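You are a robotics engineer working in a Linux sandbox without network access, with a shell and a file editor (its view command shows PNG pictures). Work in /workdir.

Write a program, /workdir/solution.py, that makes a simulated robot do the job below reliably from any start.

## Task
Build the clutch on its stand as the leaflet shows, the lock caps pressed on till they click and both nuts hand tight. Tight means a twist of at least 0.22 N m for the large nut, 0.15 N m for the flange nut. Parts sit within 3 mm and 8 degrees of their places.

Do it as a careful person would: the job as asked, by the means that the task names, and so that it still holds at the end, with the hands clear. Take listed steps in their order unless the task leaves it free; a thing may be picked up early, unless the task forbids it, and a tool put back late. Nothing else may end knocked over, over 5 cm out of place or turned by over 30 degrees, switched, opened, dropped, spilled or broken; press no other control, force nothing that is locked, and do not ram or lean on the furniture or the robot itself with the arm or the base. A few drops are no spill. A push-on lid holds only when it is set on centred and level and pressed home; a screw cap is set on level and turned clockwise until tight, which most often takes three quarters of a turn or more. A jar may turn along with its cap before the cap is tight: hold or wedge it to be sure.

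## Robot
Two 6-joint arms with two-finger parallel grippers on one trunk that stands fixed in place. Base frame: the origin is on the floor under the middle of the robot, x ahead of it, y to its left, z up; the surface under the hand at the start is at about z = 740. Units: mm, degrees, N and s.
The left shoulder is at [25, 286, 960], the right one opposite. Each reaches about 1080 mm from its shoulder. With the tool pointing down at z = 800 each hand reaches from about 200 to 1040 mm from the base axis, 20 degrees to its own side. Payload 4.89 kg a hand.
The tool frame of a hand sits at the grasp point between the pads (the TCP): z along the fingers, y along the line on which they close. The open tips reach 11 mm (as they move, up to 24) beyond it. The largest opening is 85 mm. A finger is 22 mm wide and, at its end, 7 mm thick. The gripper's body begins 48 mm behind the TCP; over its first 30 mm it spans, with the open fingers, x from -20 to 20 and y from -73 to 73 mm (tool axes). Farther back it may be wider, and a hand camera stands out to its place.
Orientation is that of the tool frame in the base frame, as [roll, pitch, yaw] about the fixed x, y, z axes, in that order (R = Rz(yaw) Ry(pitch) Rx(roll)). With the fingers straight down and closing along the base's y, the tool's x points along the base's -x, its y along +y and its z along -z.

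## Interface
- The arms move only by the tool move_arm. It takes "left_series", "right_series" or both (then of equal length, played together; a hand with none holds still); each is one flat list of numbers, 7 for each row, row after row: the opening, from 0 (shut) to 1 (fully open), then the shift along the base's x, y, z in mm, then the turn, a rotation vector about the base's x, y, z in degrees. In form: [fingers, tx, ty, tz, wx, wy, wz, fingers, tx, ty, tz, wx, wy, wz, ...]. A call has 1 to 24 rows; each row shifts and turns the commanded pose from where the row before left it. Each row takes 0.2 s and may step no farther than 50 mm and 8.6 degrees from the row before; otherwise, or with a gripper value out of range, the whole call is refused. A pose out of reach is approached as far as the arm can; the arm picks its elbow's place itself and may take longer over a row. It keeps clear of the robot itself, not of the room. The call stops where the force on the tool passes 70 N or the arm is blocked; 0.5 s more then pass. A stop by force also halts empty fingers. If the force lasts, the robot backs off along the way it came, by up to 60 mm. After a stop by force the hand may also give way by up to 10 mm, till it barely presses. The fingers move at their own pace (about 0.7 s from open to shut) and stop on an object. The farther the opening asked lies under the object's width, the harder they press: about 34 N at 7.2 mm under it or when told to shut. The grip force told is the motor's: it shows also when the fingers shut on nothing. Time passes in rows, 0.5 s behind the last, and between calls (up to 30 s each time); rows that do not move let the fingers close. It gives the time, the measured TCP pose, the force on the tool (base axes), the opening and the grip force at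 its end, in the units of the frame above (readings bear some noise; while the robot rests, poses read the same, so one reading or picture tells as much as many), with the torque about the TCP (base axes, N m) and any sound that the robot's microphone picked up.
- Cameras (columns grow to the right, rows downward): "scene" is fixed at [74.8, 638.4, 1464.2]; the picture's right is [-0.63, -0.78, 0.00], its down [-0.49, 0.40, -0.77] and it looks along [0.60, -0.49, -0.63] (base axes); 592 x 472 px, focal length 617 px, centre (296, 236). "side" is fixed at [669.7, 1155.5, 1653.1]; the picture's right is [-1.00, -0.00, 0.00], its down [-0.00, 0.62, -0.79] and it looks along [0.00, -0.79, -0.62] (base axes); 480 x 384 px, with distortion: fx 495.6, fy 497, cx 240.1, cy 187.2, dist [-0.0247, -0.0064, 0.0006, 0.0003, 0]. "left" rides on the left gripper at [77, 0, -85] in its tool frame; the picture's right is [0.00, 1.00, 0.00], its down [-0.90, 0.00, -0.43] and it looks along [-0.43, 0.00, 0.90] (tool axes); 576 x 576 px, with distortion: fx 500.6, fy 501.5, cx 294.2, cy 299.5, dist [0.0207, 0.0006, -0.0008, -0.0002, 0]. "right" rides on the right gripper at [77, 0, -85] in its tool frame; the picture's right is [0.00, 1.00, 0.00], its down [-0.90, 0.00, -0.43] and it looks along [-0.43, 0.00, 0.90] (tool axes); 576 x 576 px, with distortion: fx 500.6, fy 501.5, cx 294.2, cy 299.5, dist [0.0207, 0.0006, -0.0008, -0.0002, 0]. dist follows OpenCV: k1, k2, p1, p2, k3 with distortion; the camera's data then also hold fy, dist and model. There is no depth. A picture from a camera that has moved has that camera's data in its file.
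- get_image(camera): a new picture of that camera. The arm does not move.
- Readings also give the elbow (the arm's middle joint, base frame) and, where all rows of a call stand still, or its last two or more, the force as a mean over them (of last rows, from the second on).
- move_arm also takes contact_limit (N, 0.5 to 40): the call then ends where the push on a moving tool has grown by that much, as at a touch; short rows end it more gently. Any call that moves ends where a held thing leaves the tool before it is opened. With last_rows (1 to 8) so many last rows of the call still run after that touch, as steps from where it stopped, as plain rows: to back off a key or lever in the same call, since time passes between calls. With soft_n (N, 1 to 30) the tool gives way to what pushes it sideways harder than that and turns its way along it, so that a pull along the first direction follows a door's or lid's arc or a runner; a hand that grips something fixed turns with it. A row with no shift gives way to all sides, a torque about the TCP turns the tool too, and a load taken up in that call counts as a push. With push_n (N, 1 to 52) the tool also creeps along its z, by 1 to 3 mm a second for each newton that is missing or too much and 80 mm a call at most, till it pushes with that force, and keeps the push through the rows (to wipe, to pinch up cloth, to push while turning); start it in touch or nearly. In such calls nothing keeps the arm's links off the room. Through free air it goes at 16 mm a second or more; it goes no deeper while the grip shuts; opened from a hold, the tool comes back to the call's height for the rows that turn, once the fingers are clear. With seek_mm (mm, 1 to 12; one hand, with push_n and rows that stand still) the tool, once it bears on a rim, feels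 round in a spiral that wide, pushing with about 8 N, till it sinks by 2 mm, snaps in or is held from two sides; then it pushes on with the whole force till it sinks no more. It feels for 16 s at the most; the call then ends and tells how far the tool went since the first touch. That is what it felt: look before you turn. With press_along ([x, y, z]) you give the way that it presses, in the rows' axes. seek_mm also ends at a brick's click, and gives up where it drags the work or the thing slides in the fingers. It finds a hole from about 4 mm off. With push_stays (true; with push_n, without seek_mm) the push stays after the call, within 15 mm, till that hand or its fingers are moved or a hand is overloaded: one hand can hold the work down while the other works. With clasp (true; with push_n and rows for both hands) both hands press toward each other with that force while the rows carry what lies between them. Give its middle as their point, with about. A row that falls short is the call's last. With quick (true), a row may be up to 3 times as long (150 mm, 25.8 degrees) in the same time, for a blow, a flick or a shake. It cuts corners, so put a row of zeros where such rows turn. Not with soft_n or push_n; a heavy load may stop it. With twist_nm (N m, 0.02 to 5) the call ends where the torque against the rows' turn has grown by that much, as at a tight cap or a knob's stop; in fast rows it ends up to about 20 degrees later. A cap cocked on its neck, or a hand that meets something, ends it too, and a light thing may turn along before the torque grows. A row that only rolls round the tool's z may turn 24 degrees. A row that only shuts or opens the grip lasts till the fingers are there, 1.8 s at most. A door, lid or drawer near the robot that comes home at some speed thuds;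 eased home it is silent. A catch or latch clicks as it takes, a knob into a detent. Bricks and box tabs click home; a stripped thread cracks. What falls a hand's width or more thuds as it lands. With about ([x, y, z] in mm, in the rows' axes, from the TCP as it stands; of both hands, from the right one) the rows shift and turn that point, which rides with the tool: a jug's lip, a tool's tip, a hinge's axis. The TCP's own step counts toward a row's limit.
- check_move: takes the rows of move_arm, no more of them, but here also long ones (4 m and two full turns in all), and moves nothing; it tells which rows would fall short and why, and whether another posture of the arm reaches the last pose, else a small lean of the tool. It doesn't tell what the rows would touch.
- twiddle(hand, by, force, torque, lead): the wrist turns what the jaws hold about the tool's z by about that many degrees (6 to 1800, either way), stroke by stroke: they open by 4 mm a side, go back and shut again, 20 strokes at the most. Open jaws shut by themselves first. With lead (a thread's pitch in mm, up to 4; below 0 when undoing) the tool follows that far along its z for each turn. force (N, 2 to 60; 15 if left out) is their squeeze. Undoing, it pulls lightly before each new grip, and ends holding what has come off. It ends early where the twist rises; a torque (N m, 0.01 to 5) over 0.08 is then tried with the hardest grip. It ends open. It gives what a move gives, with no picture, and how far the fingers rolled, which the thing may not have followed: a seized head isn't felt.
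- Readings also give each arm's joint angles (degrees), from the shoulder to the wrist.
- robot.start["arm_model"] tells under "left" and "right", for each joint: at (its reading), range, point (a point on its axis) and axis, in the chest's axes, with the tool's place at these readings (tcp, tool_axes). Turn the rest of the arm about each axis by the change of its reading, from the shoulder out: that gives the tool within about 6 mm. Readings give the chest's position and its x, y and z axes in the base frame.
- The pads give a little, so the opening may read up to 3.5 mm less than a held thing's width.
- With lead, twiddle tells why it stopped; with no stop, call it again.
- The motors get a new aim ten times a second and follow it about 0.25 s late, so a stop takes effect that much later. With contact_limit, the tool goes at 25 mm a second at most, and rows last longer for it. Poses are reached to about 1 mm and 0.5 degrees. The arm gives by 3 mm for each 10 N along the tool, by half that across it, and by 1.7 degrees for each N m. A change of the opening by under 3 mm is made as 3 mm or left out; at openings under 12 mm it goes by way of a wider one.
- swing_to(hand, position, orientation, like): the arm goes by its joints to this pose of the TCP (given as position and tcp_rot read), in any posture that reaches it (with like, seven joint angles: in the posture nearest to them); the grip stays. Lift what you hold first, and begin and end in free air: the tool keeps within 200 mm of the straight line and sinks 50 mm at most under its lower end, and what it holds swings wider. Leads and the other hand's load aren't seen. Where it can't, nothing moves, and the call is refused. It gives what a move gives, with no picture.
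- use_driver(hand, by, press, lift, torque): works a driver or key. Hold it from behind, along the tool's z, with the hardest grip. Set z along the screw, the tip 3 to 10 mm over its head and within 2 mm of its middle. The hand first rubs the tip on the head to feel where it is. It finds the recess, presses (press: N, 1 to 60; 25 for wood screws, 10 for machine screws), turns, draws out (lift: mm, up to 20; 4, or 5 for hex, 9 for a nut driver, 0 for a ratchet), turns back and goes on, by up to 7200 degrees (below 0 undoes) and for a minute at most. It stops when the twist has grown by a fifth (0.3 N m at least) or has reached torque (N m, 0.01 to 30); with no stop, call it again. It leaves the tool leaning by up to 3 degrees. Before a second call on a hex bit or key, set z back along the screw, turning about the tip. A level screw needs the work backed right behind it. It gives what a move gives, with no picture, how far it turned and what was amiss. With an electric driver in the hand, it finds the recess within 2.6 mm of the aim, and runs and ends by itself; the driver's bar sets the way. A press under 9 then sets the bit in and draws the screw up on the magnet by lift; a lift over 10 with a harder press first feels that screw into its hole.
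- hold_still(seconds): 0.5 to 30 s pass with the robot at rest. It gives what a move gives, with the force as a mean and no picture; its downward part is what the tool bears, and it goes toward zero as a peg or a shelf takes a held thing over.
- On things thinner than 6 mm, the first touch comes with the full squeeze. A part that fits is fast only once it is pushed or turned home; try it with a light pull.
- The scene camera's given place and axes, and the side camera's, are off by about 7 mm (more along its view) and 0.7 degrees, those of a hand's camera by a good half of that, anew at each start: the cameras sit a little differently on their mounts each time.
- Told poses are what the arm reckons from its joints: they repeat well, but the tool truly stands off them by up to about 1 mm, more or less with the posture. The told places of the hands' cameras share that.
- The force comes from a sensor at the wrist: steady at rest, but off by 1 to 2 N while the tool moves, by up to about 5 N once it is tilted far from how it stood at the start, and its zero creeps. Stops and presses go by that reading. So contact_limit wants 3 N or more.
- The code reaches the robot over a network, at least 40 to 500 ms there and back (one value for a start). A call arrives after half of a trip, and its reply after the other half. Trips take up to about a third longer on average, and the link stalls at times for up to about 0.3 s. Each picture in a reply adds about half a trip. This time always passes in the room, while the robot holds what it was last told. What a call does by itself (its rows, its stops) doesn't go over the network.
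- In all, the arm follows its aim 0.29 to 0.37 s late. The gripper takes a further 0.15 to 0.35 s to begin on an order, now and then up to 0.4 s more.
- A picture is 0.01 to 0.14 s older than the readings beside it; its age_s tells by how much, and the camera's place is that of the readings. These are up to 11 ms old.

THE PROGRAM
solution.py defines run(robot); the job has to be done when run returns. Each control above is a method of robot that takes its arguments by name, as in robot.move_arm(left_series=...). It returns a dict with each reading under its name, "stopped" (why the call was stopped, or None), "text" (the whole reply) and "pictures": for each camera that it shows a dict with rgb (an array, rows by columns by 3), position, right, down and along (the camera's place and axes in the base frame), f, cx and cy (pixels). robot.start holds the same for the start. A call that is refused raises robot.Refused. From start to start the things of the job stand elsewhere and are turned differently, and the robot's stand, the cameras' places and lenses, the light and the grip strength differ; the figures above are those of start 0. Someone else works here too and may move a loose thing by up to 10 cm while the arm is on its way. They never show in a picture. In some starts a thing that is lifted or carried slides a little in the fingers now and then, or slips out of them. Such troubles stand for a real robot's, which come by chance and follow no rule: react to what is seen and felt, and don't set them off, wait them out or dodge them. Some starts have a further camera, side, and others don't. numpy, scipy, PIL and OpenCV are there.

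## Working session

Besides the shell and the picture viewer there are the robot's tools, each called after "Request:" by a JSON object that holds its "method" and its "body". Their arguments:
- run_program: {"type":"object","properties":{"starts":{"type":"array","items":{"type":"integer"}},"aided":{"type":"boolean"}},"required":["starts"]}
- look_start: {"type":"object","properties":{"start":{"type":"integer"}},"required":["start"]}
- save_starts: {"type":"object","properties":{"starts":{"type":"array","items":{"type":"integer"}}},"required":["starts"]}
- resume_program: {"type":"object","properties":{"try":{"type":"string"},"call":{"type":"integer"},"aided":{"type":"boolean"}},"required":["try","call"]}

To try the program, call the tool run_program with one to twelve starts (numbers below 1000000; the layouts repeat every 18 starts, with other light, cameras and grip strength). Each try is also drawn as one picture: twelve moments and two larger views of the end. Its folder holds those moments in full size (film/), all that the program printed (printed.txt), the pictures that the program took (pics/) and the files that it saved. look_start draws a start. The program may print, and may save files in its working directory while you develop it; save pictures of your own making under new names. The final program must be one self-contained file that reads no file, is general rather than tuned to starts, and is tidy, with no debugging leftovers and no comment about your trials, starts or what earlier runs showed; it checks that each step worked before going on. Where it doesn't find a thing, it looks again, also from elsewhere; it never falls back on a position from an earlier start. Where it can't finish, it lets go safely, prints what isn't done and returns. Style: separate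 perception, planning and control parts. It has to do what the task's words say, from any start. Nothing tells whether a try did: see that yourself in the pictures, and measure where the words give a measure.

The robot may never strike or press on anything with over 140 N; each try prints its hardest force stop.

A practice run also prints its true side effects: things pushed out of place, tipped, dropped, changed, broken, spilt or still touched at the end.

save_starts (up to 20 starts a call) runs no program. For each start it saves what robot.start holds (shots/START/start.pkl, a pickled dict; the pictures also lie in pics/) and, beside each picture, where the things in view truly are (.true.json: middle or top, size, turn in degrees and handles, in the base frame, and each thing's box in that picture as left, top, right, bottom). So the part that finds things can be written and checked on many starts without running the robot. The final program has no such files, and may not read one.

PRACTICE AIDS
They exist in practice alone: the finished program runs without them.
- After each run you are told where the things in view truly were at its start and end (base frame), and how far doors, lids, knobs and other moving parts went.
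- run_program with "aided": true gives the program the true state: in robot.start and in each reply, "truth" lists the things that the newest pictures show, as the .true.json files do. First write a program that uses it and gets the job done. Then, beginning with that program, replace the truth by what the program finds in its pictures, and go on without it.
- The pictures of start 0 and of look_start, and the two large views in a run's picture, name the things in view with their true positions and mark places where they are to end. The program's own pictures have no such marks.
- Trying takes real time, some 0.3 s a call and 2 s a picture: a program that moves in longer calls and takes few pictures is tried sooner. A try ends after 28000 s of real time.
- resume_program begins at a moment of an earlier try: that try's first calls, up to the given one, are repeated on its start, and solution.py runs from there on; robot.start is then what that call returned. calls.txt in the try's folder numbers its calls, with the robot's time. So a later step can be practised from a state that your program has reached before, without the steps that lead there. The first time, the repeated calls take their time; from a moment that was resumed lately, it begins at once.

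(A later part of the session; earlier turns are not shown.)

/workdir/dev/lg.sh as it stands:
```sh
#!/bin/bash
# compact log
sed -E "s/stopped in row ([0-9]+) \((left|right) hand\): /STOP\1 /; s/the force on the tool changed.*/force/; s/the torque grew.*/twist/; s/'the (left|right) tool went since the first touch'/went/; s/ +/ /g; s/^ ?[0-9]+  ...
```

```bash
cd /workdir; ls; ls dev src old; wc -l src/*.py; cat /tmp/t.py; echo; cat /tmp/t3.py; cat dev/hook.py; cat dev/build.py
```

```text
data
dev
old
pics
runs
shots
solution.py
src
start0
view
dev:
ba.py
base0.py
build.py
c0.py
draw.py
ed.py
hard.py
hook.py
last.sh
lg.sh
lib.py
m0.py
mont.py
mosaic0.py
mount0.pkl
ph.py
py
showlog.py
sv.py
t1.py
t_find.py
t_hold.py
t_plan.py
truth.py
x1.py
x2.py
x3.py
x4.py
x5.py

old:
dev_v1
solution_040.py
src_032
src_033
src_038
src_v1

src:
00_head.py
10_geometry.py
20_shapes.py
22_parts.py
24_steps.py
30_vision.py
32_finding.py
40_reach.py
42_planner.py
50_control.py
52_skills.py
60_job.py
    15 src/00_head.py
   108 src/10_geometry.py
   328 src/20_shapes.py
   195 src/22_parts.py
    41 src/24_steps.py
   248 src/30_vision.py
   367 src/32_finding.py
    72 src/40_reach.py
   318 src/42_planner.py
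    91 src/50_control.py
   230 src/52_skills.py
   293 src/60_job.py
  2306 total
PATIENCE=12;UNTIL=8;RESUME='042_start83/s07.pkl'

PATIENCE=25;UNTIL=8
_tr=Worker.travel;_seen=set();_R={}
def _t2(w,goal,height=TRAVEL_HEIGHT):
    k=len(_N['job'].to_do)
    if w.held and sys._getframe(2).f_code.co_name=='insert' and k not in _seen:
        _seen.add(k);rng=_R.setdefault('r',np.random.default_rng(int(abs(w.arm.mount.p[0])*1e6)))
        if rng.random()<{SHOE:1,LARGE_NUT:0.7,PLATE:0.4}.get(w.held.kind,0):
            a=w.arm;G=[*w.planner.route(a.tool,goal,w.held),goal]
            rows=[r for s,g in zip((a.tool,*G),G) for r in a._rows(s,g,200)]
            d=length(flat(a.tool.p+np.cumsum(rows,0)[:,:3]-goal.p));j=int(np.argmax(d<rng.uniform(5,170)))
            j0=max(0,j-10);a._send(rows[:j0]);f=a.opening/85
            tail=(rows[j:j+2]+[np.zeros(6)]*2)[:3]
            a._take(a.robot.move_arm(**{a.side+'_series':[float(x) for r in rows[j0:j] for x in(f,*r)]+[float(x) for r in tail for x in((w.grasp.width+8)/85,*r)]}))
            log('DROP',w.held.kind.name,w.load.centre-w.scene.stand.pose.p);a.grip(a.opening);a.stopped='held thing left';w.check_hold()
    _tr(w,goal,height)
Worker.travel=_t2
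_p2=print
def print(*a):
    if str(a[0]).startswith('  '):
        log('>>',*a);_N['bad']=_N.get('bad',0)+1
        if _N['bad']>PATIENCE: raise _Abort()
    else: _p2(*a)
import pickle,time,os,sys,functools,io
np.set_printoptions(precision=2,suppress=True,linewidth=220)
_T0=time.time();_N=dict(call=0,pic=0,clock=0);_V=[]
def log(*a):
    with open('log.txt','a') as f: f.write('%4.0f %4.0f c%d '%(time.time()-_T0,_N['clock'],_N['call'])+' '.join(map(str,a))+'\n')
_print=print
class _Abort(BaseException): pass
def print(*a):
    log('>>',*a);s=str(a[0])
    if s.startswith('done'): _N['bad']=0;return
    _print(*a);_N['bad']=_N.get('bad',0)+1
    if _N['bad']>PATIENCE: raise _Abort()
PATIENCE=3
def say(b): return '%s c(%.1f %.1f %.2f) yaw %.1f tilt %.1f s %.2f'%(b.kind.name,*b.centre,b.pose.yaw,b.pose.tilt,b.score) if b else 'None'
_KINDS={k.name:k for k in (*PARTS,*BOARDS,STAND,FINGER)}
def _b(b): return (b.kind.name,b.pose.p,b.pose.R,b.score)
def _B(t): return Body(_KINDS[t[0]],Pose(t[1],t[2]),t[3])
def _after(cls,name):
    def deco(g):
        f=getattr(cls,name)
        @functools.wraps(f)
        def w(self,*a,**k):
            r=f(self,*a,**k);g(self,r,*a,**k);return r
        setattr(cls,name,w)
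    return deco
class _Rob:
    def __init__(s,r): s.r=r;s.start=r.start;s.Refused=r.Refused
    def get_image(s,**k): _N['call']+=1;return s.r.get_image(**k)
    def move_arm(s,**k): _N['call']+=1;r=s.r.move_arm(**k);_N['clock']=r['clock'];s.last=r;return r
@_after(Arm,'_take')
def _(a,r,rep): a.force=np.array(rep[a.side+'_wrist_force'],float)
@_after(Arm,'_send')
def _(a,r,rows,**k):
    rep=a.robot.last
    if a.stopped or rep.get('heard') or 'push_n' in k or sys._getframe(3).f_code.co_name=='tighten':
        log('   send',{x:v for x,v in k.items() if x!='press_along'},'p',a.tool.p,'roll %.1f'%a.reach.posture(a.tool).roll,'F',a.force,'T',a.torque,'w',a.width,(a.stopped or '')[:100],{x:v for x,v in rep.items() if not x.startswith(('left','right','chest','stopped')) and x not in('text','clock','truth','pictures')} or '')
@_after(Arm,'look')
def _(a,v):
    v.n=_N['call'];j=_N.get('job');sc=j.scene;w=j.workers[a.side]
    pickle.dump(dict(jpg=cv2.imencode('.png',v.rgb)[1],lens=(v.focal,v.middle,v.distortion),pose=(v.pose.p,v.pose.R),tool=(a.tool.p,a.tool.R),width=a.width,mat=a.mat,side=a.side,why=[sys._getframe(i).f_code.co_name for i in(2,3)],
        held=w.held and _b(w.held),scene=sc and [[_b(b) for b in L] for L in(sc.built,sc.boards,sc.loose)]),open('v%03d.pkl'%v.n,'wb'))
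_rec=Scene.recognise
def _r(s,kind,centre,views,hints=()):
    b=_rec(s,kind,centre,views,hints)
    if hints: log('  rec',[v.n for v in views],say(b),'d',b.centre-hints[0].centre,'gap %.1f'%(b.skin[:,2]-s.ground(b.centre[None])[0]).min());pickle.dump(([v.n for v in views],_b(b),centre,[_b(h) for h in hints]),open('r%03d.pkl'%views[0].n,'wb'))
    return b
Scene.recognise=_r
@_after(Job,'find_board')
def _(j,r,w,way): log('board',say(j.scene.boards[-1]),'mount',w.arm.mount.p,'offset',w.arm.offset,'bias',w.arm.bias,'\n'+'; '.join('%s %.2f'%(b.kind.name,b.score) for b in j.scene.loose))
_take=Worker.take
def _t(w,g):
    log('  take',g.part.kind.name,'w %.0f gap %d cost %.1f spare %.1f lean %.0f yaw %.0f'%(g.width,g.gap,g.cost,g.spare,180-g.tool.tilt,yaw_and_lean(g.tool)[0]),'held',g.held.centre);_take(w,g)
@_after(Arm,'grip')
def _(a,r,o):
    if sys._getframe(2).f_code.co_name=='take': log('  grip %.1f -> %.1f'%(o,a.width),a.tool.p,a.force)
Worker.take=_t
_mh=Worker.measure_hold
def _m(w,v,**k):
    a=w.held;_mh(w,v,**k);b=w.held;log('  hold',v.n,'s %.2f'%b.score,'moved',b.centre-a.centre,turn_vector(b.pose.R@a.pose.R.T),'w',w.arm.width);pickle.dump(([v.n],_b(w.load)),open('r%03d.pkl'%v.n,'wb'))
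Worker.measure_hold=_m
_tc=Scene.track_clutch
def _c(s,v,o=()):
    a=s.frame();_tc(s,v,o);b=s.frame();log('  track',(b.p-a.p)[:2],'%.2f'%(b.yaw-a.yaw))
Scene.track_clutch=_c
@_after(Worker,'insert')
def _(w,r,step,tw): log('  inserted',w.load.pose.p-(w.scene.frame(step.host)@step.seat).p,'F',w.arm.force)
def _save(j):
    S=dict(scene=[[_b(b) for b in L] for L in(j.scene.built,j.scene.boards,j.scene.loose)],level=j.scene.level,todo=len(j.to_do),side=j.worker.arm.side,
      arms={k:(w.arm.bias,w.arm.offset,(w.arm.mount.p,w.arm.mount.R),(w.arm.rig.p,w.arm.rig.R),w.arm.mat,w.arm.opening,w.arm.step_axes) for k,w in j.workers.items()},call=_N['call'])
    pickle.dump(S,open('s%02d.pkl'%(len(STEPS)-len(j.to_do)),'wb'));log('STEP',len(STEPS)-len(j.to_do),j.to_do[0].kind.name)
_co=Job.carry_out
def _o(j,step):
    _save(j)
    if len(STEPS)-len(j.to_do)>=UNTIL: raise Unfinished('enough')
    return _co(j,step)
Job.carry_out=_o
RESUME=None;UNTIL=99
def run(robot):
    if RESUME: robot.start['pictures']=pickle.load(open('/workdir/shots/0/start.pkl','rb'))['pictures']
    j=_N['job']=Job(_Rob(robot))
    if RESUME:
        S=pickle.load(open('/workdir/runs/'+RESUME,'rb'));sc=j.scene=Scene(_B(S['scene'][0][0]));sc.level=S['level'];sc.built,sc.boards,sc.loose=[[_B(t) for t in L] for L in S['scene']]
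        j.to_do=j.to_do[-S['todo']:];j.worker=j.workers[S['side']];j.get_to_know_the_bench=lambda:None;_N['call']=S['call']
        for k,w in j.workers.items():
            a=w.arm;a.bias,a.offset,m,r,a.mat,a.opening,a.step_axes=S['arms'][k];a.mount=Pose(*m);a.rig=Pose(*r);a._take(robot.start);w.planner.scene=sc
    try: j.run()
    except _Abort: _print('aborted')
    log('END',time.strftime('%H:%M:%S'))
@_after(Worker,'feel_level')
def _(w,r,st): log('  FELT',w.arm.side,r and '%.2f'%(r-st.pose.p[2]),st.pose.p,w.arm.force)
@_after(Job,'calibrate')
def _(j,r,w): log('  CAL',r.pose.p)
import glob,sys,os
def text(upto='99'):
    return '\n\n'.join(open(f).read().rstrip('\n')+'\n' for f in sorted(glob.glob('/workdir/src/*.py')) if os.path.basename(f)[:2]<=upto)
if __name__=='__main__':
    t=text()
    for f in sys.argv[1:]: t+='\n\n'+open(f).read()
    open('/workdir/solution.py','w').write(t); compile(t,'solution.py','exec'); print(len(t.splitlines()),'lines')
```

```bash
cd /workdir; tail -3 solution.py; W=160 dev/lg.sh 042_start83 | tail -30; ls runs | tail -12
```

```text
PATIENCE=12;UNTIL=8;RESUME='042_start83/s07.pkl'
814 c334 >> there is no way to take the shoe
828 c339 track [-0.08 -0.06] 0.00
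828 c339 rec [337, 339] shoe c(701.5 92.0 812.56) yaw 70.0 tilt 31.1 s 0.15 d [-21.42 -5.06 22.05] gap 14.1
842 c343 rec [341, 343] shoe c(803.6 -17.7 755.46) yaw -2.1 tilt 139.2 s 0.73 d [0.08 -0.09 -0.25] gap 0.5
842 c343 >> there is no way to take the shoe
856 c348 track [-0.12 0.2 ] -0.03
856 c348 rec [346, 348] shoe c(701.0 92.7 811.27) yaw 71.3 tilt 29.3 s 0.12 d [-21.77 -4.6 20.76] gap 13.7
868 c352 rec [350, 352] shoe c(803.6 -17.6 755.45) yaw -1.7 tilt 139.0 s 0.71 d [0.02 0.07 -0.01] gap 0.4
868 c352 >> there is no way to take the shoe
882 c357 track [0.07 -0.22] 0.03
882 c357 rec [355, 357] shoe c(712.1 85.2 809.82) yaw 52.8 tilt 0.0 s 0.12 d [-10.72 -11.87 19.32] gap 19.6
894 c361 rec [359, 361] shoe c(803.8 -17.5 755.53) yaw -2.0 tilt 139.1 s 0.72 d [0.15 0.1 0.08] gap 0.5
894 c361 >> there is no way to take the shoe
908 c366 track [-0.25 0.02] -0.04
908 c366 rec [364, 366] shoe c(707.6 95.4 794.00) yaw 73.9 tilt 0.0 s 0.02 d [-14.98 -1.63 3.49] gap 3.8
921 c370 rec [368, 370] shoe c(803.6 -17.7 755.51) yaw -1.8 tilt 139.2 s 0.73 d [-0.13 -0.15 -0.03] gap 0.5
921 c370 >> there is no way to take the shoe
937 c375 track [0.12 0.02] 0.04
937 c375 rec [373, 375] shoe c(706.8 89.9 804.47) yaw 66.0 tilt 0.0 s 0.08 d [-15.97 -7.16 13.97] gap 14.2
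950 c379 rec [377, 379] shoe c(803.7 -17.8 755.56) yaw -2.0 tilt 139.2 s 0.73 d [0.09 -0.08 0.05] gap 0.6
950 c379 >> there is no way to take the shoe
964 c384 track [0.08 -0.05] -0.01
964 c384 rec [382, 384] shoe c(702.2 101.2 806.30) yaw 74.4 tilt 0.0 s 0.05 d [-20.64 4.15 15.8 ] gap 16.1
979 c388 rec [386, 388] shoe c(803.7 -17.8 755.19) yaw -1.9 tilt 139.2 s 0.72 d [-0.02 -0.01 -0.37] gap 0.2
979 c388 >> there is no way to take the shoe
993 c393 track [-0.01 -0.04] 0.00
993 c393 rec [391, 393] shoe c(705.3 89.7 805.44) yaw 67.5 tilt 0.0 s 0.10 d [-17.48 -7.27 14.93] gap 15.2
993 c393 >> cannot go on: Unfinished('the shoe would not go on')
1006 c395 >> not done: shoe, spring, spring, spring, retaining ring, lock cap, lock cap, lock cap, spacer, drum, washer, flange nut
1006 c395 END 18:39:41
041_start79
041_start80
041_start82
041_start83
041_start84
041_start95
042_start76
042_start78
042_start79
042_start80
042_start82
042_start83
```

```bash
cd /workdir; cat src/42_planner.py src/60_job.py
```

```text
# ======================================================================================
# Planning: where to put the hand to look, to take hold, to seat a part and to set it down
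# ======================================================================================

PAD_HALF, PAD_HEIGHT = 11.0, 38.0
# How far a finger stands out behind its pad, and from which height over its tip.
FINGER_PROFILE = np.array([(6.6, 0), (6.7, 4.5), (12.5, 5), (12.6, 30), (14.5, 38), (21.6, 43), (30, 48), (34, 55)]).T
# How much wider than the part the fingers open, how far they keep from other things, and the cost of that.
CLEARANCES = ((10, 2.5, 0), (6, 1.5, 2), (4, 0.6, 5))
RELEASE_GAP = 4.0
STANDOFF = 35.0     # how far before a grasp the hand stops for a last look
ROUGH_LEVEL = 740.0
STRAY = 100.0       # how far someone may have moved a loose thing
CLOSE, MIDDLING, FAR = 180.0, 330.0, 480.0   # distances to look from
LOOK_HEIGHT, TRAVEL_HEIGHT = 130.0, 165.0   # of the TCP over the bench, at least
WRIST_HEIGHT = 100.0
CELL = 2.0  # of the map of free ground


def cells_of(points, cells):
    """The row and column of the cell under each point."""
    index = np.round((points - cells[0, 0]) / CELL).astype(int)
    return tuple(np.clip(index[..., k], 0, cells.shape[k] - 1) for k in (0, 1))


def depths(points, tool, width, gap, margin):
    """How far the hand must draw back to clear each point while it opens from width to width + gap."""
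    x, y, z = tool.local(points).T
    aside, radius = abs(x) - margin, np.hypot(x, y) - margin
    rise = np.interp(abs(y) - (width + gap) / 2 - margin, *FINGER_PROFILE, right=np.inf)
    rise = np.maximum(rise, np.where((aside > PAD_HALF) | (abs(y) < width / 2 - 0.1), PAD_HEIGHT, 0))
    fingers = np.where(abs(y) < min(6.5, width / 2 - 0.1), -46, tip_reach(width) - rise)
    camera = (abs(x - 50) < 52 + margin) & (abs(y) < 25 + margin)
    trunk = np.where(camera, -70, np.where(radius < 38, -78, np.where(radius < 52, -150, -np.inf)))
    return np.maximum(np.where(aside < 20, fingers, -np.inf), trunk + margin) - z


def intrusion(points, tool, width, gap, margin):
    return depths(points, tool, width, gap, margin).max(initial=-100.0)


def headroom(points, tool, width, gap, margin):
    """How far over the pose a hand that comes straight down must stop to clear the points."""
    for height in (60, 45, 30, 20, 10, 0):
        depth = intrusion(points, tool.moved(Z * height), width, gap, margin)
        if depth > 0:
            return height + depth
    return depth


def retreat(part):
    """How far a leaning hand draws back from a part that it has let go."""
    return max(30, 1.7 * part.shape.radius * bool(part.kind.upsets))


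@dataclass
class Grasp:
    part: Body
    gripped: Body   # the part as it will be once the fingers have closed
    tool: Pose
    width: float
    gap: float
    spare: float    # how much less deep would do
    cost: float

    @property
    def held(self):
        """The part in the tool frame."""
        return self.part.at(self.tool.inverse() @ self.gripped.pose)


class Planner:
    """Chooses poses for one arm among the things of the scene."""

    def __init__(self, reach, scene=None):
        self.reach, self.scene = reach, scene
        self.failed = []    # poses in which a grasp came to nothing
        self.barred = []    # postures that the arm could not take

    @property
    def level(self):
        return self.scene.level if self.scene else ROUGH_LEVEL

    def parking(self):
        return Pose(flat(self.reach.shoulder) * (1, 0.85, 0) + (340, 0, self.level + 310), DOWN)

    def round_the_stand(self, camera, stand):
        """Poses that show the stand from different sides and in different parts of the picture."""
        heading = self.reach.posture(Pose(stand.centre, DOWN)).heading
        for yaw, lean, distance, aside in ((100, 0, 200, 0 * X), (40, 0, 280, 50 * X), (0, 20, 200, 40 * Y),
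                                           (0, -20, 210, -40 * Y), (-40, 0, 280, -50 * X), (-100, 0, 200, 0 * X)):
            turns = (hand_turn(heading + yaw, polar(lean - less, heading + 90)) for less in (0, 10, 20, 30))
            tools = (self.viewing(camera, stand.centre + aside, distance, R) for R in turns)
            yield from islice(filter(self.reach.allows, tools), 1)

    def strain(self, tool):
        """The cost of a pose. It grows near the robot's trunk, and beyond the boards, where the room is unknown."""
        if not self.reach.allows(tool):
            return np.inf
        posture, (yaw, _) = self.reach.posture(tool), self.reach.unwound(tool)
        cost = abs(posture.roll) / 150 if abs(posture.roll) < 169 else np.inf
        cost += max(0, 210 - posture.span) / 15 + max(0, 300 - posture.joints[2:, 0].min()) / 50
        cost += 5 * sum(length(posture.joints - other.joints)[1:].max() < 60 for other in self.barred)
        if self.scene:
            supposed = [self.scene.stand.pose.p + side * 280 * Y for side in (-1, 1)]
            middles = np.array([board.pose.p for board in self.scene.boards] + supposed[len(self.scene.boards):])
            (_, right, _), (far, left, _) = middles.min(0) - BOARD_HALF, middles.max(0) + BOARD_HALF
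            hand = [tool @ (80, 0, -85), tool @ (0, 0, -85) - polar(80, np.clip(yaw, -90, 90))]
            x, y, z = np.vstack([*hand, posture.joints, posture.joints - STANDOFF * tool.axis]).T
            beside = np.maximum(y - left, right - y)
            cost += max(0, x[0] - far, beside[0]) / 40 + max(0, beside.max() - 105) / 2
            cost += max(0, x[2:].max() - far - 60) / 20 + max(0, self.scene.level + WRIST_HEIGHT - z[2:].min()) / 2
        return cost

    def vantages(self, camera, point, distance, count):
        """Up to two poses from which the camera sees the point, from well apart."""
        heading = self.reach.posture(Pose(point, DOWN)).heading
        around = point + polar(4, np.arange(0, 360, 45), 3)
        screens = [body for body in (self.scene.bodies() if self.scene else ())
                   if 12 < length(body.centre - point) < body.shape.radius + 50]
        leans = [0 * X, *polar(12, heading + np.arange(0, 360, 90)), *polar(25, heading - np.array([0, 90, 180]))]
        options = []
        for yaw, lean in product(range(-100, 101, 20), leans):
            tool = self.viewing(camera, point, distance, hand_turn(heading + yaw, lean))
            eye = tool @ camera
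            hidden = np.mean(np.any([body.hides(around, eye.p) for body in screens], 0))
            cost = self.strain(tool) + length(lean) / 25 + max(0, 155 - eye.tilt) / 15 + 3 * hidden
            options += [(cost, tool, eye.axis)] if np.isfinite(cost) else []
        sets = [chosen for chosen in combinations(options, count)
                if count == 1 or chosen[0][2] @ chosen[1][2] < np.cos(np.radians(38))]
        return [tool for _, tool, _ in min(sets, key=lambda chosen: sum(cost for cost, _, _ in chosen), default=[])]

    def viewing(self, camera, point, distance, R):
        """The tool's pose with the camera aimed at the point, from at least that far."""
        sight = R @ camera.axis
        tool = Pose(point - R @ camera.p - sight * distance, R)
        return tool.moved(sight * max(0, self.level + LOOK_HEIGHT - tool.p[2]) / sight[2])

    def obstacles(self, point, without=None, radius=140, firm=False):
        """Points on what a hand near the point may meet. The eyes of a loose spring are not firm: they dip."""
        skins = [body.skin[abs(body.shape.skin[:, 0]) < 13] if firm and body.kind is SPRING and body in self.scene.loose
                 else body.skin for body in self.scene.bodies(without)]
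        points = np.vstack([grid(point - 70, point + 70, 4.0, self.scene.level), *skins])
        away = length(flat(points - point))
        return points[(away < radius) & (points[:, 2] - point[2] > 0.25 * away - 25)]

    def grasps(self, part):
        """The ways to take hold of the part, best first."""
        foot = part.skin[part.skin[:, 2] < part.skin[:, 2].min() + 0.3]
        sunk = np.clip(np.median(self.scene.ground(foot) - foot[:, 2]), 0, 2)
        every, firm = (self.obstacles(part.centre, part, 125 + part.shape.radius, only_firm) - Z * sunk
                       for only_firm in (False, True))
        found = [grasp for gripped, risk in self.ways_to_yield(part)
                 for ideal, play, own in self.ideal_grasps(part, gripped, risk)
                 for grasp in self.fitted_in(ideal, play, every, firm, own)]
        for grasp in found:
            grasp.cost += 4 * sum(length(grasp.tool @ (X * 10) - tool @ (X * 10)) < 1.2 for tool in self.failed)
        return sorted(found, key=lambda grasp: grasp.cost)

    def ways_to_yield(self, part):
        """The part as it lies and, if it is askew, as closing fingers may square it up; each with a cost."""
        squared, off = part.squared(25), flat(self.scene.stand.centre - part.centre)
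        askew = length(swing(part.pose.axis, squared.pose.axis)) > 8 and part.kind is not SPRING
        return [(part, 0)] + askew * [(squared.moved(off) if length(off) < 8 else squared, 10)]

    def ideal_grasps(self, part, gripped, risk):
        """Grasps within reach, without regard to other things; each with its play and the part's own obstacles."""
        frame = gripped.pose
        if part.kind is SPRING:
            frame = frame @ Pose(R=turn(-X * bearing(frame.R[2, :0:-1])))
        for grip in part.kind.grips:
            at, across = frame @ grip.at, frame.R @ grip.across
            own = gripped.skin[abs((gripped.skin - at) @ across) > grip.width / 2 + 1.5]
            for R in self.approaches(across, gripped.pose.axis):
                slant = (R[:, 0] @ frame.axis) ** 2
                depth, least, play = (upright + (lying - upright) * slant for upright, lying in (
                    (grip.depth, 4.5), (grip.least, 2), (grip.play, max(grip.play, 11.5))))
                deepest = Pose(at, R) @ Pose(Z * (depth - tip_reach(grip.width)))
                cost = risk + grip.cost + self.strain(deepest) + (180 - deepest.tilt) / 20
                if np.isfinite(cost) and self.reach.allows(self.lifted(deepest)):
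                    yield Grasp(part, gripped, deepest, grip.width, 0, depth - least, cost), play, own

    @staticmethod
    def fitted_in(ideal, play, every, firm, own):
        """Variants of a grasp that clear the obstacles: shifted along the pads, less deep, less wide open."""
        every, firm = (points[depths(points, ideal.tool, ideal.width, 10, play + 3) > -1] for points in (every, firm))
        for aside in sorted(np.arange(-(play // 1.5), play // 1.5 + 1) * 1.5, key=abs):
            tool = ideal.tool @ Pose(X * aside)
            for (gap, margin, risk), points in zip(CLEARANCES, (every, every, firm)):
                short = max(0, intrusion(points, tool, ideal.width, gap, margin) + 0.8,
                            intrusion(own, tool, ideal.width, gap, 0) + 0.8)
                if short <= ideal.spare:
                    yield replace(ideal, tool=tool @ Pose(-Z * short), gap=gap, spare=ideal.spare - short,
                                  cost=ideal.cost + risk + abs(aside) / 5 + 0.6 * short)
                if short == 0:
                    break

    def open_above(self, grasp):
        """Whether the hand can come straight down to the start of a grasp, and go straight up from its end."""
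        points = self.obstacles(grasp.tool.p, grasp.part, 200, firm=True) - 2 * Z
        return all(headroom(points, tool, grasp.width, grasp.gap, 0.6) <= 0
                   for tool in (grasp.tool, grasp.tool @ Pose(-Z * STANDOFF)))

    @staticmethod
    def approaches(line, axis):
        """Turns of the hand, from above, with the fingers closing along a line; the first is square to the axis."""
        for across in (line, -line):
            down = unit(across * across[2] - Z)
            R = np.stack([np.cross(across, down), across, down], 1)
            square = wrap(bearing((axis @ R)[::-2]), 180)
            for pitch in [square] + [p for p in (0, -5, 5, -10, 10, -18, 18, -30, 30) if abs(p - square) > 2]:
                if (R @ turn(Y * pitch))[2, 2] < -0.78:
                    yield R @ turn(Y * pitch)

    def lifted(self, tool, height=TRAVEL_HEIGHT):
        return tool.moved(Z * max(0, self.level + height - tool.p[2]))

    def route(self, start, goal, held):
        """Poses on the way to the goal that carry a held part low, but clear of all that is near."""
        poses, skins = self.reach.path(start, goal, 30, 20), np.vstack([body.skin for body in self.scene.bodies()])
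        radius = max(70, length(held.skin).max() + 15)
        hang = max(28, *(-(held.skin @ tool.R[2]).min() for tool in poses))

        def top(point):
            """Of what stands under the hand there, or may have been moved there."""
            strays = [np.ptp(body.skin[:, 2]) for body in self.scene.loose + self.scene.lost
                      if length(flat(body.centre - point)) < radius + body.shape.radius + STRAY]
            return skins[length(flat(skins - point)) < radius, 2].max(initial=self.level + 10 + max([15, *strays]))

        def rise(tool):
            trunk = [top(point) + 55 - point[2] for point in tool @ np.outer((-90, -170, -250), Z)]
            return max(top(tool.p) + hang - tool.p[2], *trunk) + 10

        heights = ndimage.maximum_filter([tool.p[2] + rise(tool) for tool in poses], 3)
        return [tool.moved(Z * max(0, height - tool.p[2])) for tool, height in zip(poses, heights)]

    def to_seat(self, grasps, step):
        """The best of the grasps with which the part can go on, and how it is then turned against its seat."""
        seat = self.scene.seat(step)
        points, lowest, choice = self.obstacles(seat @ step.kind.shape.centre), np.inf, None
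        spins = range(0, 360, 15 if step.kind is PLATE or step.thread else step.kind.period or 15)
        for grasp in grasps:
            held = grasp.held.pose
            slant = min(held.tilt, 180 - held.tilt)
            if grasp.cost + slant / 8 >= lowest - 1 or slant > 33 or step.thread and slant + length(held.p[:2]) > 0.5:
                continue
            for spin, roll in product(spins, step.rolls):
                twist = Pose(R=turn(Z * spin) @ turn(X * roll))
                tool = seat @ twist @ held.inverse()
                cost = grasp.cost + slant / 8 + abs(roll) / 20 + (self.strain(tool) if tool.tilt > 140 else np.inf)
                if step.thread:
                    cost += (160 - self.reach.posture(tool).roll) / 60
                if cost < lowest and self.reach.allows(self.lifted(tool)):
                    room = headroom(points, tool, grasp.width, RELEASE_GAP, 1.2)
                    cost += 2 * max(0, room) / step.slack
                    if room < step.slack - 0.3 and cost < lowest and self.open_above(grasp):
                        lowest, choice = cost, (grasp, twist)
        return choice

    def righting(self, held, width):
< truncated lines 261-302 >
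... margin > 4]
        lowest, choice = np.inf, None
        for cost, spot, R in sorted(options, key=lambda option: option[0]):
            if cost > lowest - 0.5:
                break
            tool = Pose(spot - flat(R @ held.centre) + Z * height, R)
            cost += max(self.strain(tool), self.strain(tool @ Pose(-Z * (20 + retreat(held)))))
            cost += 0.6 * (abs(self.reach.posture(tool).roll) < 25)     # so that it can be taken either way round
            if cost < lowest and self.reach.allows(self.lifted(tool)) and self.arm_is_clear(tool):
                around = self.obstacles(spot, without, 350)
                if headroom(around[around[:, 2] > spot[2] + 1], tool, width, 10, 12) < -3:
                    lowest, choice = cost, tool
        return choice

    def arm_is_clear(self, tool):
        joints = self.reach.posture(tool).joints
        return all(length(body.skin[:, None] - joints).min() > 85 for body in self.scene.built[:1] + self.scene.loose)
# ======================================================================================
# The job
# ======================================================================================

TRIES = 7           # for each step
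RELAPSES = 4        # how often steps that were done are taken up again
SEATED = 2.3        # how far any point of a part may be off its place


class Unfinished(Exception):
    """The job cannot go on."""


class Relapse(Exception):
    """A step that was done has to be done again."""


class Job:
    def __init__(self, robot):
        self.workers = {side: Worker(Arm(robot, side)) for side in ("left", "right")}
        self.worker = self.workers["left"]
        self.scene = None
        self.to_do = list(STEPS)

    def run(self):
        try:
            self.get_to_know_the_bench()
            self.build()
        except Exception as why:    # whatever it is, the hand has to let go safely
            print(f"cannot go on: {why!r}")
            self.recover()
        with suppress(Setback):
            self.worker.park()
        print("not done: " + ", ".join(step.kind.name for step in self.to_do) if self.to_do else "the clutch is built")

    def use(self, side):
        """Hands the bench over to one arm."""
        if self.worker is not self.workers[side]:
            self.worker.park()
            self.worker = self.workers[side]
        return self.worker

    def worker_at(self, point):
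        aside = point[1] - self.scene.stand.centre[1]
        return self.worker if abs(aside) < 60 else self.use("left" if aside > 0 else "right")

    # ---- finding things --------------------------------------------------------------

    def get_to_know_the_bench(self):
        for side, way in (("right", -Y), ("left", Y)):
            worker = self.use(side)
            stand = self.calibrate(worker)
            worker.planner.scene = self.scene = self.scene or Scene(stand)
            worker.arm.offset = self.scene.stand.pose.p - stand.pose.p
            self.find_board(worker, way)

    def calibrate(self, worker):
        """Finds the stand with one arm's camera, and from several sides of it how that camera is mounted."""
        arm, planner = worker.arm, worker.planner
        places = [self.scene.stand.pose.p] if self.scene else []
        for place in places + [np.array([x, y, planner.level]) for y in (0, 250, -250) for x in (640, 450, 820)]:
            for view in worker.look_at(place, FAR, 1):
                view.mat = arm.mat = view.mat_tint()
                stand = find_stand(view, planner.level)
                if not stand:
                    continue
                tools, views = [], []
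                for tool in planner.round_the_stand(arm.camera, stand):
                    worker.travel(tool, LOOK_HEIGHT)
                    tools.append(arm.tool)
                    views.append(arm.look())
                found = calibrate(views, stand)
                if found:
                    arm.learn_rig(tools, views)
                    arm.mount, stand = calibrate(views, stand, worker.feel_level(found[1]))
                    return stand
        raise Unfinished("the stand is not to be seen")

    def find_board(self, worker, way):
        """Finds the board on one side of the stand, and the parts around it."""
        scene = self.scene
        for ahead, aside in product((0, -130, 130), (260, 400)):
            for view in worker.look_at(scene.stand.pose.p + ahead * X + aside * way, FAR, 1):
                board = find_board(view, scene.level)
                if not board or (board.centre - scene.stand.centre) @ way < 0:
                    continue
                views = [view for place in quarters(board) for view in worker.look_at(place, MIDDLING, 1)]
                board = max((fit_level(Body(kind, board.pose), views) for kind in BOARDS), key=score_of)
                if board.score > 0.3:
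                    scene.boards.append(board)
                    scene.search(views, [kind for kind in PARTS if home_of(kind) is board.kind])
                    return
        raise Unfinished("a parts board is not to be seen")

    def sweeps(self, kind):
        """Lists of places to look at for a missing part, the likeliest first."""
        scene = self.scene
        boards = sorted(scene.boards, key=lambda board: board.kind is not home_of(kind))
        clutch = [*scene.stand.pose.p + polar(100, np.arange(45, 360, 90)), scene.stand.centre]
        for body in [body for body in scene.lost[::-1] if body.kind is kind][:2]:
            near_the_stand = length(body.centre - scene.stand.centre) < 150
            yield [flat(body.centre) + Z * scene.level] + (clutch if near_the_stand else [])
        yield quarters(boards[0])
        yield clutch
        yield quarters(boards[1])
        low, high = scene.area.min(0), scene.area.max(0)
        for y in np.linspace(low[1] - 40, high[1] + 40, 7)[::1 if boards[0].centre[1] < boards[1].centre[1] else -1]:
            yield [np.array([x, y, scene.level]) for x in np.linspace(low[0], high[0] + 100, 4)]

    def look_for(self, kind, places):
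        """Looks at one place after another till a further part of the kind shows. Returns all that might be one."""
        scene, leads = self.scene, []
        for place in places:
            if scene.wanting(kind) and not any(body in scene.trusted() for body in leads):
                clutch = length(place - scene.stand.centre) < 5
                views = self.worker_at(place).look_at(place, CLOSE if clutch else MIDDLING)
                leads += scene.search(views, [kind])
                if clutch and scene.wanting(kind):
                    leads += scene.comb_clutch(views, kind)
        return leads

    def locate(self, kind):
        """A loose part of the kind, measured from close by; first of all one that has fallen on to the stand."""
        scene, leads = self.scene, []
        scene.refuted.clear()
        for places in chain([[]], self.sweeps(kind)):
            leads += self.look_for(kind, places)
            for _ in range(3):
                choice = scene.parts(kind) or [body for body in leads if not body.is_among(scene.refuted)]
                choice.sort(key=lambda body: -body.score - scene.on_the_stand(body.centre))
                part = choice and self.inspect(choice[0])
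                if part:
                    return part
        for body in ranked(scene.refuted)[:2]:
            scene.refuted.clear()
            part = body.score > FAINT and self.inspect(body, FAINT)
            if part:
                return part
        raise Unfinished(f"no {kind.name} is to be seen")

    def inspect(self, part, bar=LIKELY):
        """Looks at a part and its neighbours from close by. Returns it if it is there."""
        scene = self.scene
        scene.forget(part)
        views = self.worker_at(part.centre).look_at(part.centre)
        scene.review(views)
        seen = Body(part.kind, part.pose)
        if views:
            seen = scene.corrected(scene.recognise(part.kind, part.centre, views, [part]), views)
        if not (seen.score > bar and scene.admit(seen)):
            scene.refuted += [Body(part.kind, part.pose), seen]
            scene.lost += [part] if part.score > SURE else []
        scene.search(views, bar=0.5)
        return seen if seen in scene.loose else None

    # ---- building --------------------------------------------------------------------

    def build(self):
        for _ in range(1 + RELAPSES):
            with suppress(Relapse):
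                while self.to_do:
                    views = self.carry_out(self.to_do[0])
                    print(f"done: {self.to_do.pop(0).kind.name}")
                    self.check_clutch(views)

    def check_clutch(self, views):
        """Opens the steps again whose parts have left their seats, and takes off what was last put over them."""
        scene = self.scene
        gone = [body for body in scene.built[3:]
                if scene.lacks(body, views) and scene.lacks(body, self.worker.look_at(body.centre))]
        if not gone:
            return
        print("  off its seat again: " + ", ".join(body.kind.name for body in gone))
        over = [last for last in scene.built[-1:] if last not in gone
                and any(length(last.centre - body.centre) < last.shape.radius for body in gone)]
        self.to_do = [step for step in STEPS if step in self.to_do or scene.seated(step).is_among(gone + over)]
        scene.built = [body for body in scene.built if body not in gone + over]
        scene.lost += gone
        scene.loose += over
        try:
            for body in over:
                self.put_aside(body)
        except Setback:
            self.recover()
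        raise Relapse

    def put_aside(self, part):
        """Moves a part to a free spot, and stands it up as far as one grasp allows. Tells whether there was a way."""
        worker = self.worker
        planner = worker.planner
        grasps = planner.grasps(part)
        grasps.sort(key=lambda grasp: grasp.cost + planner.righting(grasp.held, grasp.width)[0])
        for grasp in islice(filter(planner.open_above, grasps), 10):
            tool = planner.to_set_down(grasp.held, grasp.width, part.centre, part)
            if tool:
                print(f"  laying the {part.kind.name} down anew")
                worker.take(grasp)
                worker.lift()
                worker.set_down(planner.to_set_down(worker.held, grasp.width, part.centre) or tool)
                if self.scene.on_the_stand(part.centre):
                    self.check_clutch(worker.look_at(part.centre))
                return True
        return False

    def fetch(self, step):
        """Takes a part for the step in a way in which it can go on. Returns how it will be turned against its seat."""
        for _ in range(6):
            part = self.locate(step.kind)
            planner = self.worker.planner
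            neighbours = [other for other in self.scene.loose if other is not part and other.near(part, 20)]
            on_top = [other for other in neighbours if other.covers(part)]
            may_drag_a_damper = part.kind is SHOE and self.scene.on_the_stand(part.centre)
            plan = None if on_top or may_drag_a_damper else planner.to_seat(planner.grasps(part), step)
            if plan:
                self.worker.take(plan[0])
                self.worker.lift()
                return plan[1]
            if on_top or not self.put_aside(part):
                if not any(seen and self.put_aside(seen) for seen in map(self.inspect, on_top or neighbours)):
                    self.scene.suspect.append(part)
                    break
        raise Setback(f"there is no way to take the {step.kind.name}")

    def part_at_seat(self, step, views):
        """The step's part if it is at or over its seat."""
        scene = self.scene
        scene.track_clutch(views, [scene.seated(step)])
        if step.kind is LARGE_NUT:
            scene.refit_plate(views)
        seated = scene.seated(step)
        hints = [seated.moved(Z * height) for height in np.arange(0, min(step.lead, 26) + 1, 2.5)]
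        part = scene.recognise(step.kind, seated.centre, views, hints)
        return part if part.score > LIKELY else None

    def carry_out(self, step):
        """Puts the step's part on and makes it fast. Returns the views that show it in its place."""
        part, fast = None, not (step.click or step.torque)
        for worker in self.workers.values():
            worker.arm.heard.clear()
        for _ in range(TRIES):
            left = self.scene.seated(step)
            try:
                if part is None:
                    twist = self.fetch(step)
                    self.worker.insert(step, twist)
                elif step.torque:
                    self.worker.take(self.worker.planner.grasps(part)[0])
                else:
                    fast = self.worker.press(part, step) or fast
                if step.torque:
                    fast = self.worker.screw(step)
                if self.worker.held:
                    self.worker.let_go()
            except Setback as why:
                print(f"  {why}")
                left = self.recover()
            views = self.worker.look_at(self.scene.seated(step).centre)
            part = self.part_at_seat(step, views)
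            if left and not part:
                self.scene.lost.append(left)
                self.look_for(left.kind, next(self.sweeps(left.kind)))
            if part:
                seat = self.scene.seat(step)
                if fast and step.misfit(part, seat) < SEATED:
                    self.scene.built.append(part)
                    return views
                over = step.misfit(part, seat.moved(Z * (part.pose.p - seat.p)[2])) < SEATED
                if not (over and (step.torque or step.press is not None)):
                    print(f"  the {step.kind.name} does not sit right")
                    self.scene.loose.append(Body(part.kind, part.pose, 1.0))
                    part = None
        raise Unfinished(f"the {step.kind.name} would not go on")

    def recover(self):
        """Frees the hand and sets down what it still holds. Returns the part if that was lost instead."""
        worker, arm = self.worker, self.worker.arm
        if worker.held:
            with suppress(Setback):
                worker.check_hold()
                arm.shift(Z * 25, speed=25, contact_limit=25)
                back = worker.grasp.part.pose @ worker.held.pose.inverse()
                if not arm.stopped:
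                    worker.set_down(worker.planner.to_set_down(worker.held, worker.grasp.width, back.p) or back)
        fallen = worker.held and worker.load
        if fallen:
            arm.grip(worker.grasp.width + RELEASE_GAP)
            worker.held = None
        arm.shift(25 * (-arm.tool.axis if arm.tool.tilt > 140 else Z), speed=25)
        return fallen


def run(robot):
    Job(robot).run()
```

```bash
cd /workdir; grep STEP runs/042_start83/log.txt; sed -n 258,305p src/42_planner.py
```

```text
 177  140 c58 STEP 0 drive plate
 241  197 c80 STEP 1 large nut
 473  372 c150 STEP 2 damper
 538  427 c174 STEP 3 damper
 599  474 c197 STEP 4 damper
 701  567 c237 STEP 5 shoe
 836  682 c283 STEP 6 shoe
 982  804 c330 STEP 7 shoe
        return choice

    def righting(self, held, width):
        """The cost and the turn of the hand that best stand a held part up, and the TCP's height for it."""
        corners = np.array([(x * PAD_HALF, y * ((width + RELEASE_GAP) / 2 + out), tip_reach(width) - up)
                            for x in (-1, 1) for y in (-1, 1) for out, up in FINGER_PROFILE.T])
        leans = [Y * pitch for pitch in range(-33, 67, 3)] + ([Y * 75, X * 45, X * -45] if held.kind.upsets else [])
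        options = []
        for lean in leans:
            R = hand_turn(0, lean)
            part, tips = (held.skin @ R[2]).min(), (corners @ R[2]).min() - 0.5
            tilt, height = Pose(R=R @ held.pose.R).tilt, -min(part, tips)
            tilt = min(tilt, 180 - tilt) if held.kind.reversible else tilt
            cost = tilt / 8 + max(0, part - tips) / 1.5 + length(lean) / 100
            if held.kind.upsets:    # it has to topple the rest of the way
                cost += max(0, tilt - 70) / 4 + max(0, WRIST_HEIGHT - height + self.reach.hand * R[2, 2]) / 2
            options.append((cost, R, height))
        return min(options, key=lambda option: option[0])

    def free_ground(self, without):
        """Points a cell apart on the ground, as rows and columns, and how far each is from any edge, peg or part."""
        scene, area = self.scene, self.scene.area
        points = grid(area.min(0) - CELL, area.max(0) + CELL, CELL)
        points = points.reshape(len(np.unique(points[:, 0])), -1, 3)
        points[..., 2] = heights = scene.ground(points)
        free = (ndimage.morphological_gradient(heights, 3) < 1) & (heights < scene.level + 12)
        free[free] = inside(area, points[free]) > 0
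        for body in scene.loose:
            if body is not without:
                free[cells_of(body.skin, points)] = False
        return points, CELL * ndimage.distance_transform_edt(free)

    def to_set_down(self, held, width, near, without=None):
        """The pose in which the hand sets a held part down on a free spot, as upright as it can."""
        _, leaning, height = self.righting(held, width)
        placed = held.at(Pose(R=leaning) @ held.pose)
        outline = np.vstack([placed.skin, placed.toppled().skin])[::1 + len(held.skin) // 150] - placed.centre
        points, room = self.free_ground(without)
        spots = points[::5, ::5][room[::5, ::5] > 12]
        options = []
        for yaw in range(-165, 166, 15):
            R, footprint = turn(Z * yaw) @ leaning, outline @ turn(Z * yaw).T
            margins = room[cells_of(spots[:, None] + footprint, points)].min(1)
            options += [(length(spot - near) / 100 + max(0, 28 - margin) / 8, spot, R)
                        for spot, margin in zip(spots, margins) if margin > 4]
        lowest, choice = np.inf, None
        for cost, spot, R in sorted(options, key=lambda option: option[0]):
            if cost > lowest - 0.5:
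```

Request:
{"method": "resume_program", "body": {"try": "042_start83", "call": 330}}

```text
start 83: the program ran to its end; ended at 887 s after 27 calls; force stops 0; side effects: none; picture: runs/043_start83/film.png
truly, at the start (base frame, mm): clutch stand middle [707.0, 64.0, 787.0], turned -154.0 degrees; drive plate middle [682.0, 248.0, 777.0], turned -90.0 degrees; clutch drum middle [760.0, 431.0, 768.0], turned 96.0 degrees; retaining ring middle [480.0, 432.0, 754.0], turned -20.0 degrees; brass spacer middle [552.0, 135.0, 747.0], turned 142.0 degrees; thick washer middle [500.0, 280.0, 761.0], turned -90.0 degrees; clutch shoe middle [611.0, -134.0, 761.0], turned 26.0 degrees; clutch spring middle [454.0, -164.0, 753.0], turned -75.0 degrees; clutch shoe middle [467.0, -284.0, 762.0], turned 4.0 degrees; rubber damper middle [679.0, -233.0, 755.0], turned -73.0 degrees; clutch spring middle [537.0, -311.0, 756.0], turned 78.0 degrees; clutch shoe middle [666.0, -385.0, 762.0], turned 104.0 degrees; rubber damper middle [595.0, -360.0, 755.0], turned -90.0 degrees; clutch spring middle [767.0, -365.0, 744.0], turned -92.0 degrees; large nut middle [575.0, 280.0, 754.0], turned -90.0 degrees; flange nut middle [478.0, 212.0, 755.0], turned 56.0 degrees
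truly, at the end (base frame, mm): clutch stand middle [707.0, 64.0, 787.0], turned -154.0 degrees; drive plate middle [707.0, 64.0, 788.0], turned -109.0 degrees; clutch drum middle [760.0, 431.0, 768.0], turned 96.0 degrees; retaining ring middle [480.0, 432.0, 754.0], turned -20.0 degrees; brass spacer middle [552.0, 135.0, 747.0], turned 142.0 degrees; thick washer middle [500.0, 280.0, 761.0], turned -90.0 degrees; clutch shoe middle [628.0, -30.0, 759.0], turned -16.0 degrees; clutch spring middle [454.0, -164.0, 753.0], turned -75.0 degrees; clutch shoe middle [728.0, 35.0, 790.0], turned -57.0 degrees; clutch spring middle [537.0, -311.0, 756.0], turned 78.0 degrees; clutch shoe middle [672.0, 61.0, 790.0], turned -175.0 degrees; clutch spring middle [767.0, -365.0, 744.0], turned -92.0 degrees; large nut middle [707.0, 64.0, 782.0], turned 17.0 degrees; flange nut middle [478.0, 212.0, 755.0], turned 56.0 degrees; lock cap middle [762.0, -334.0, 745.0], turned -139.0 degrees; lock cap middle [563.0, -407.0, 754.0], turned 1.0 degrees
  laying the shoe down anew
cannot go on: TypeError("can't multiply sequence by non-int of type 'numpy.bool'")
not done: shoe, spring, spring, spring, retaining ring, lock cap, lock cap, lock cap, spacer, drum, washer, flange nut
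```

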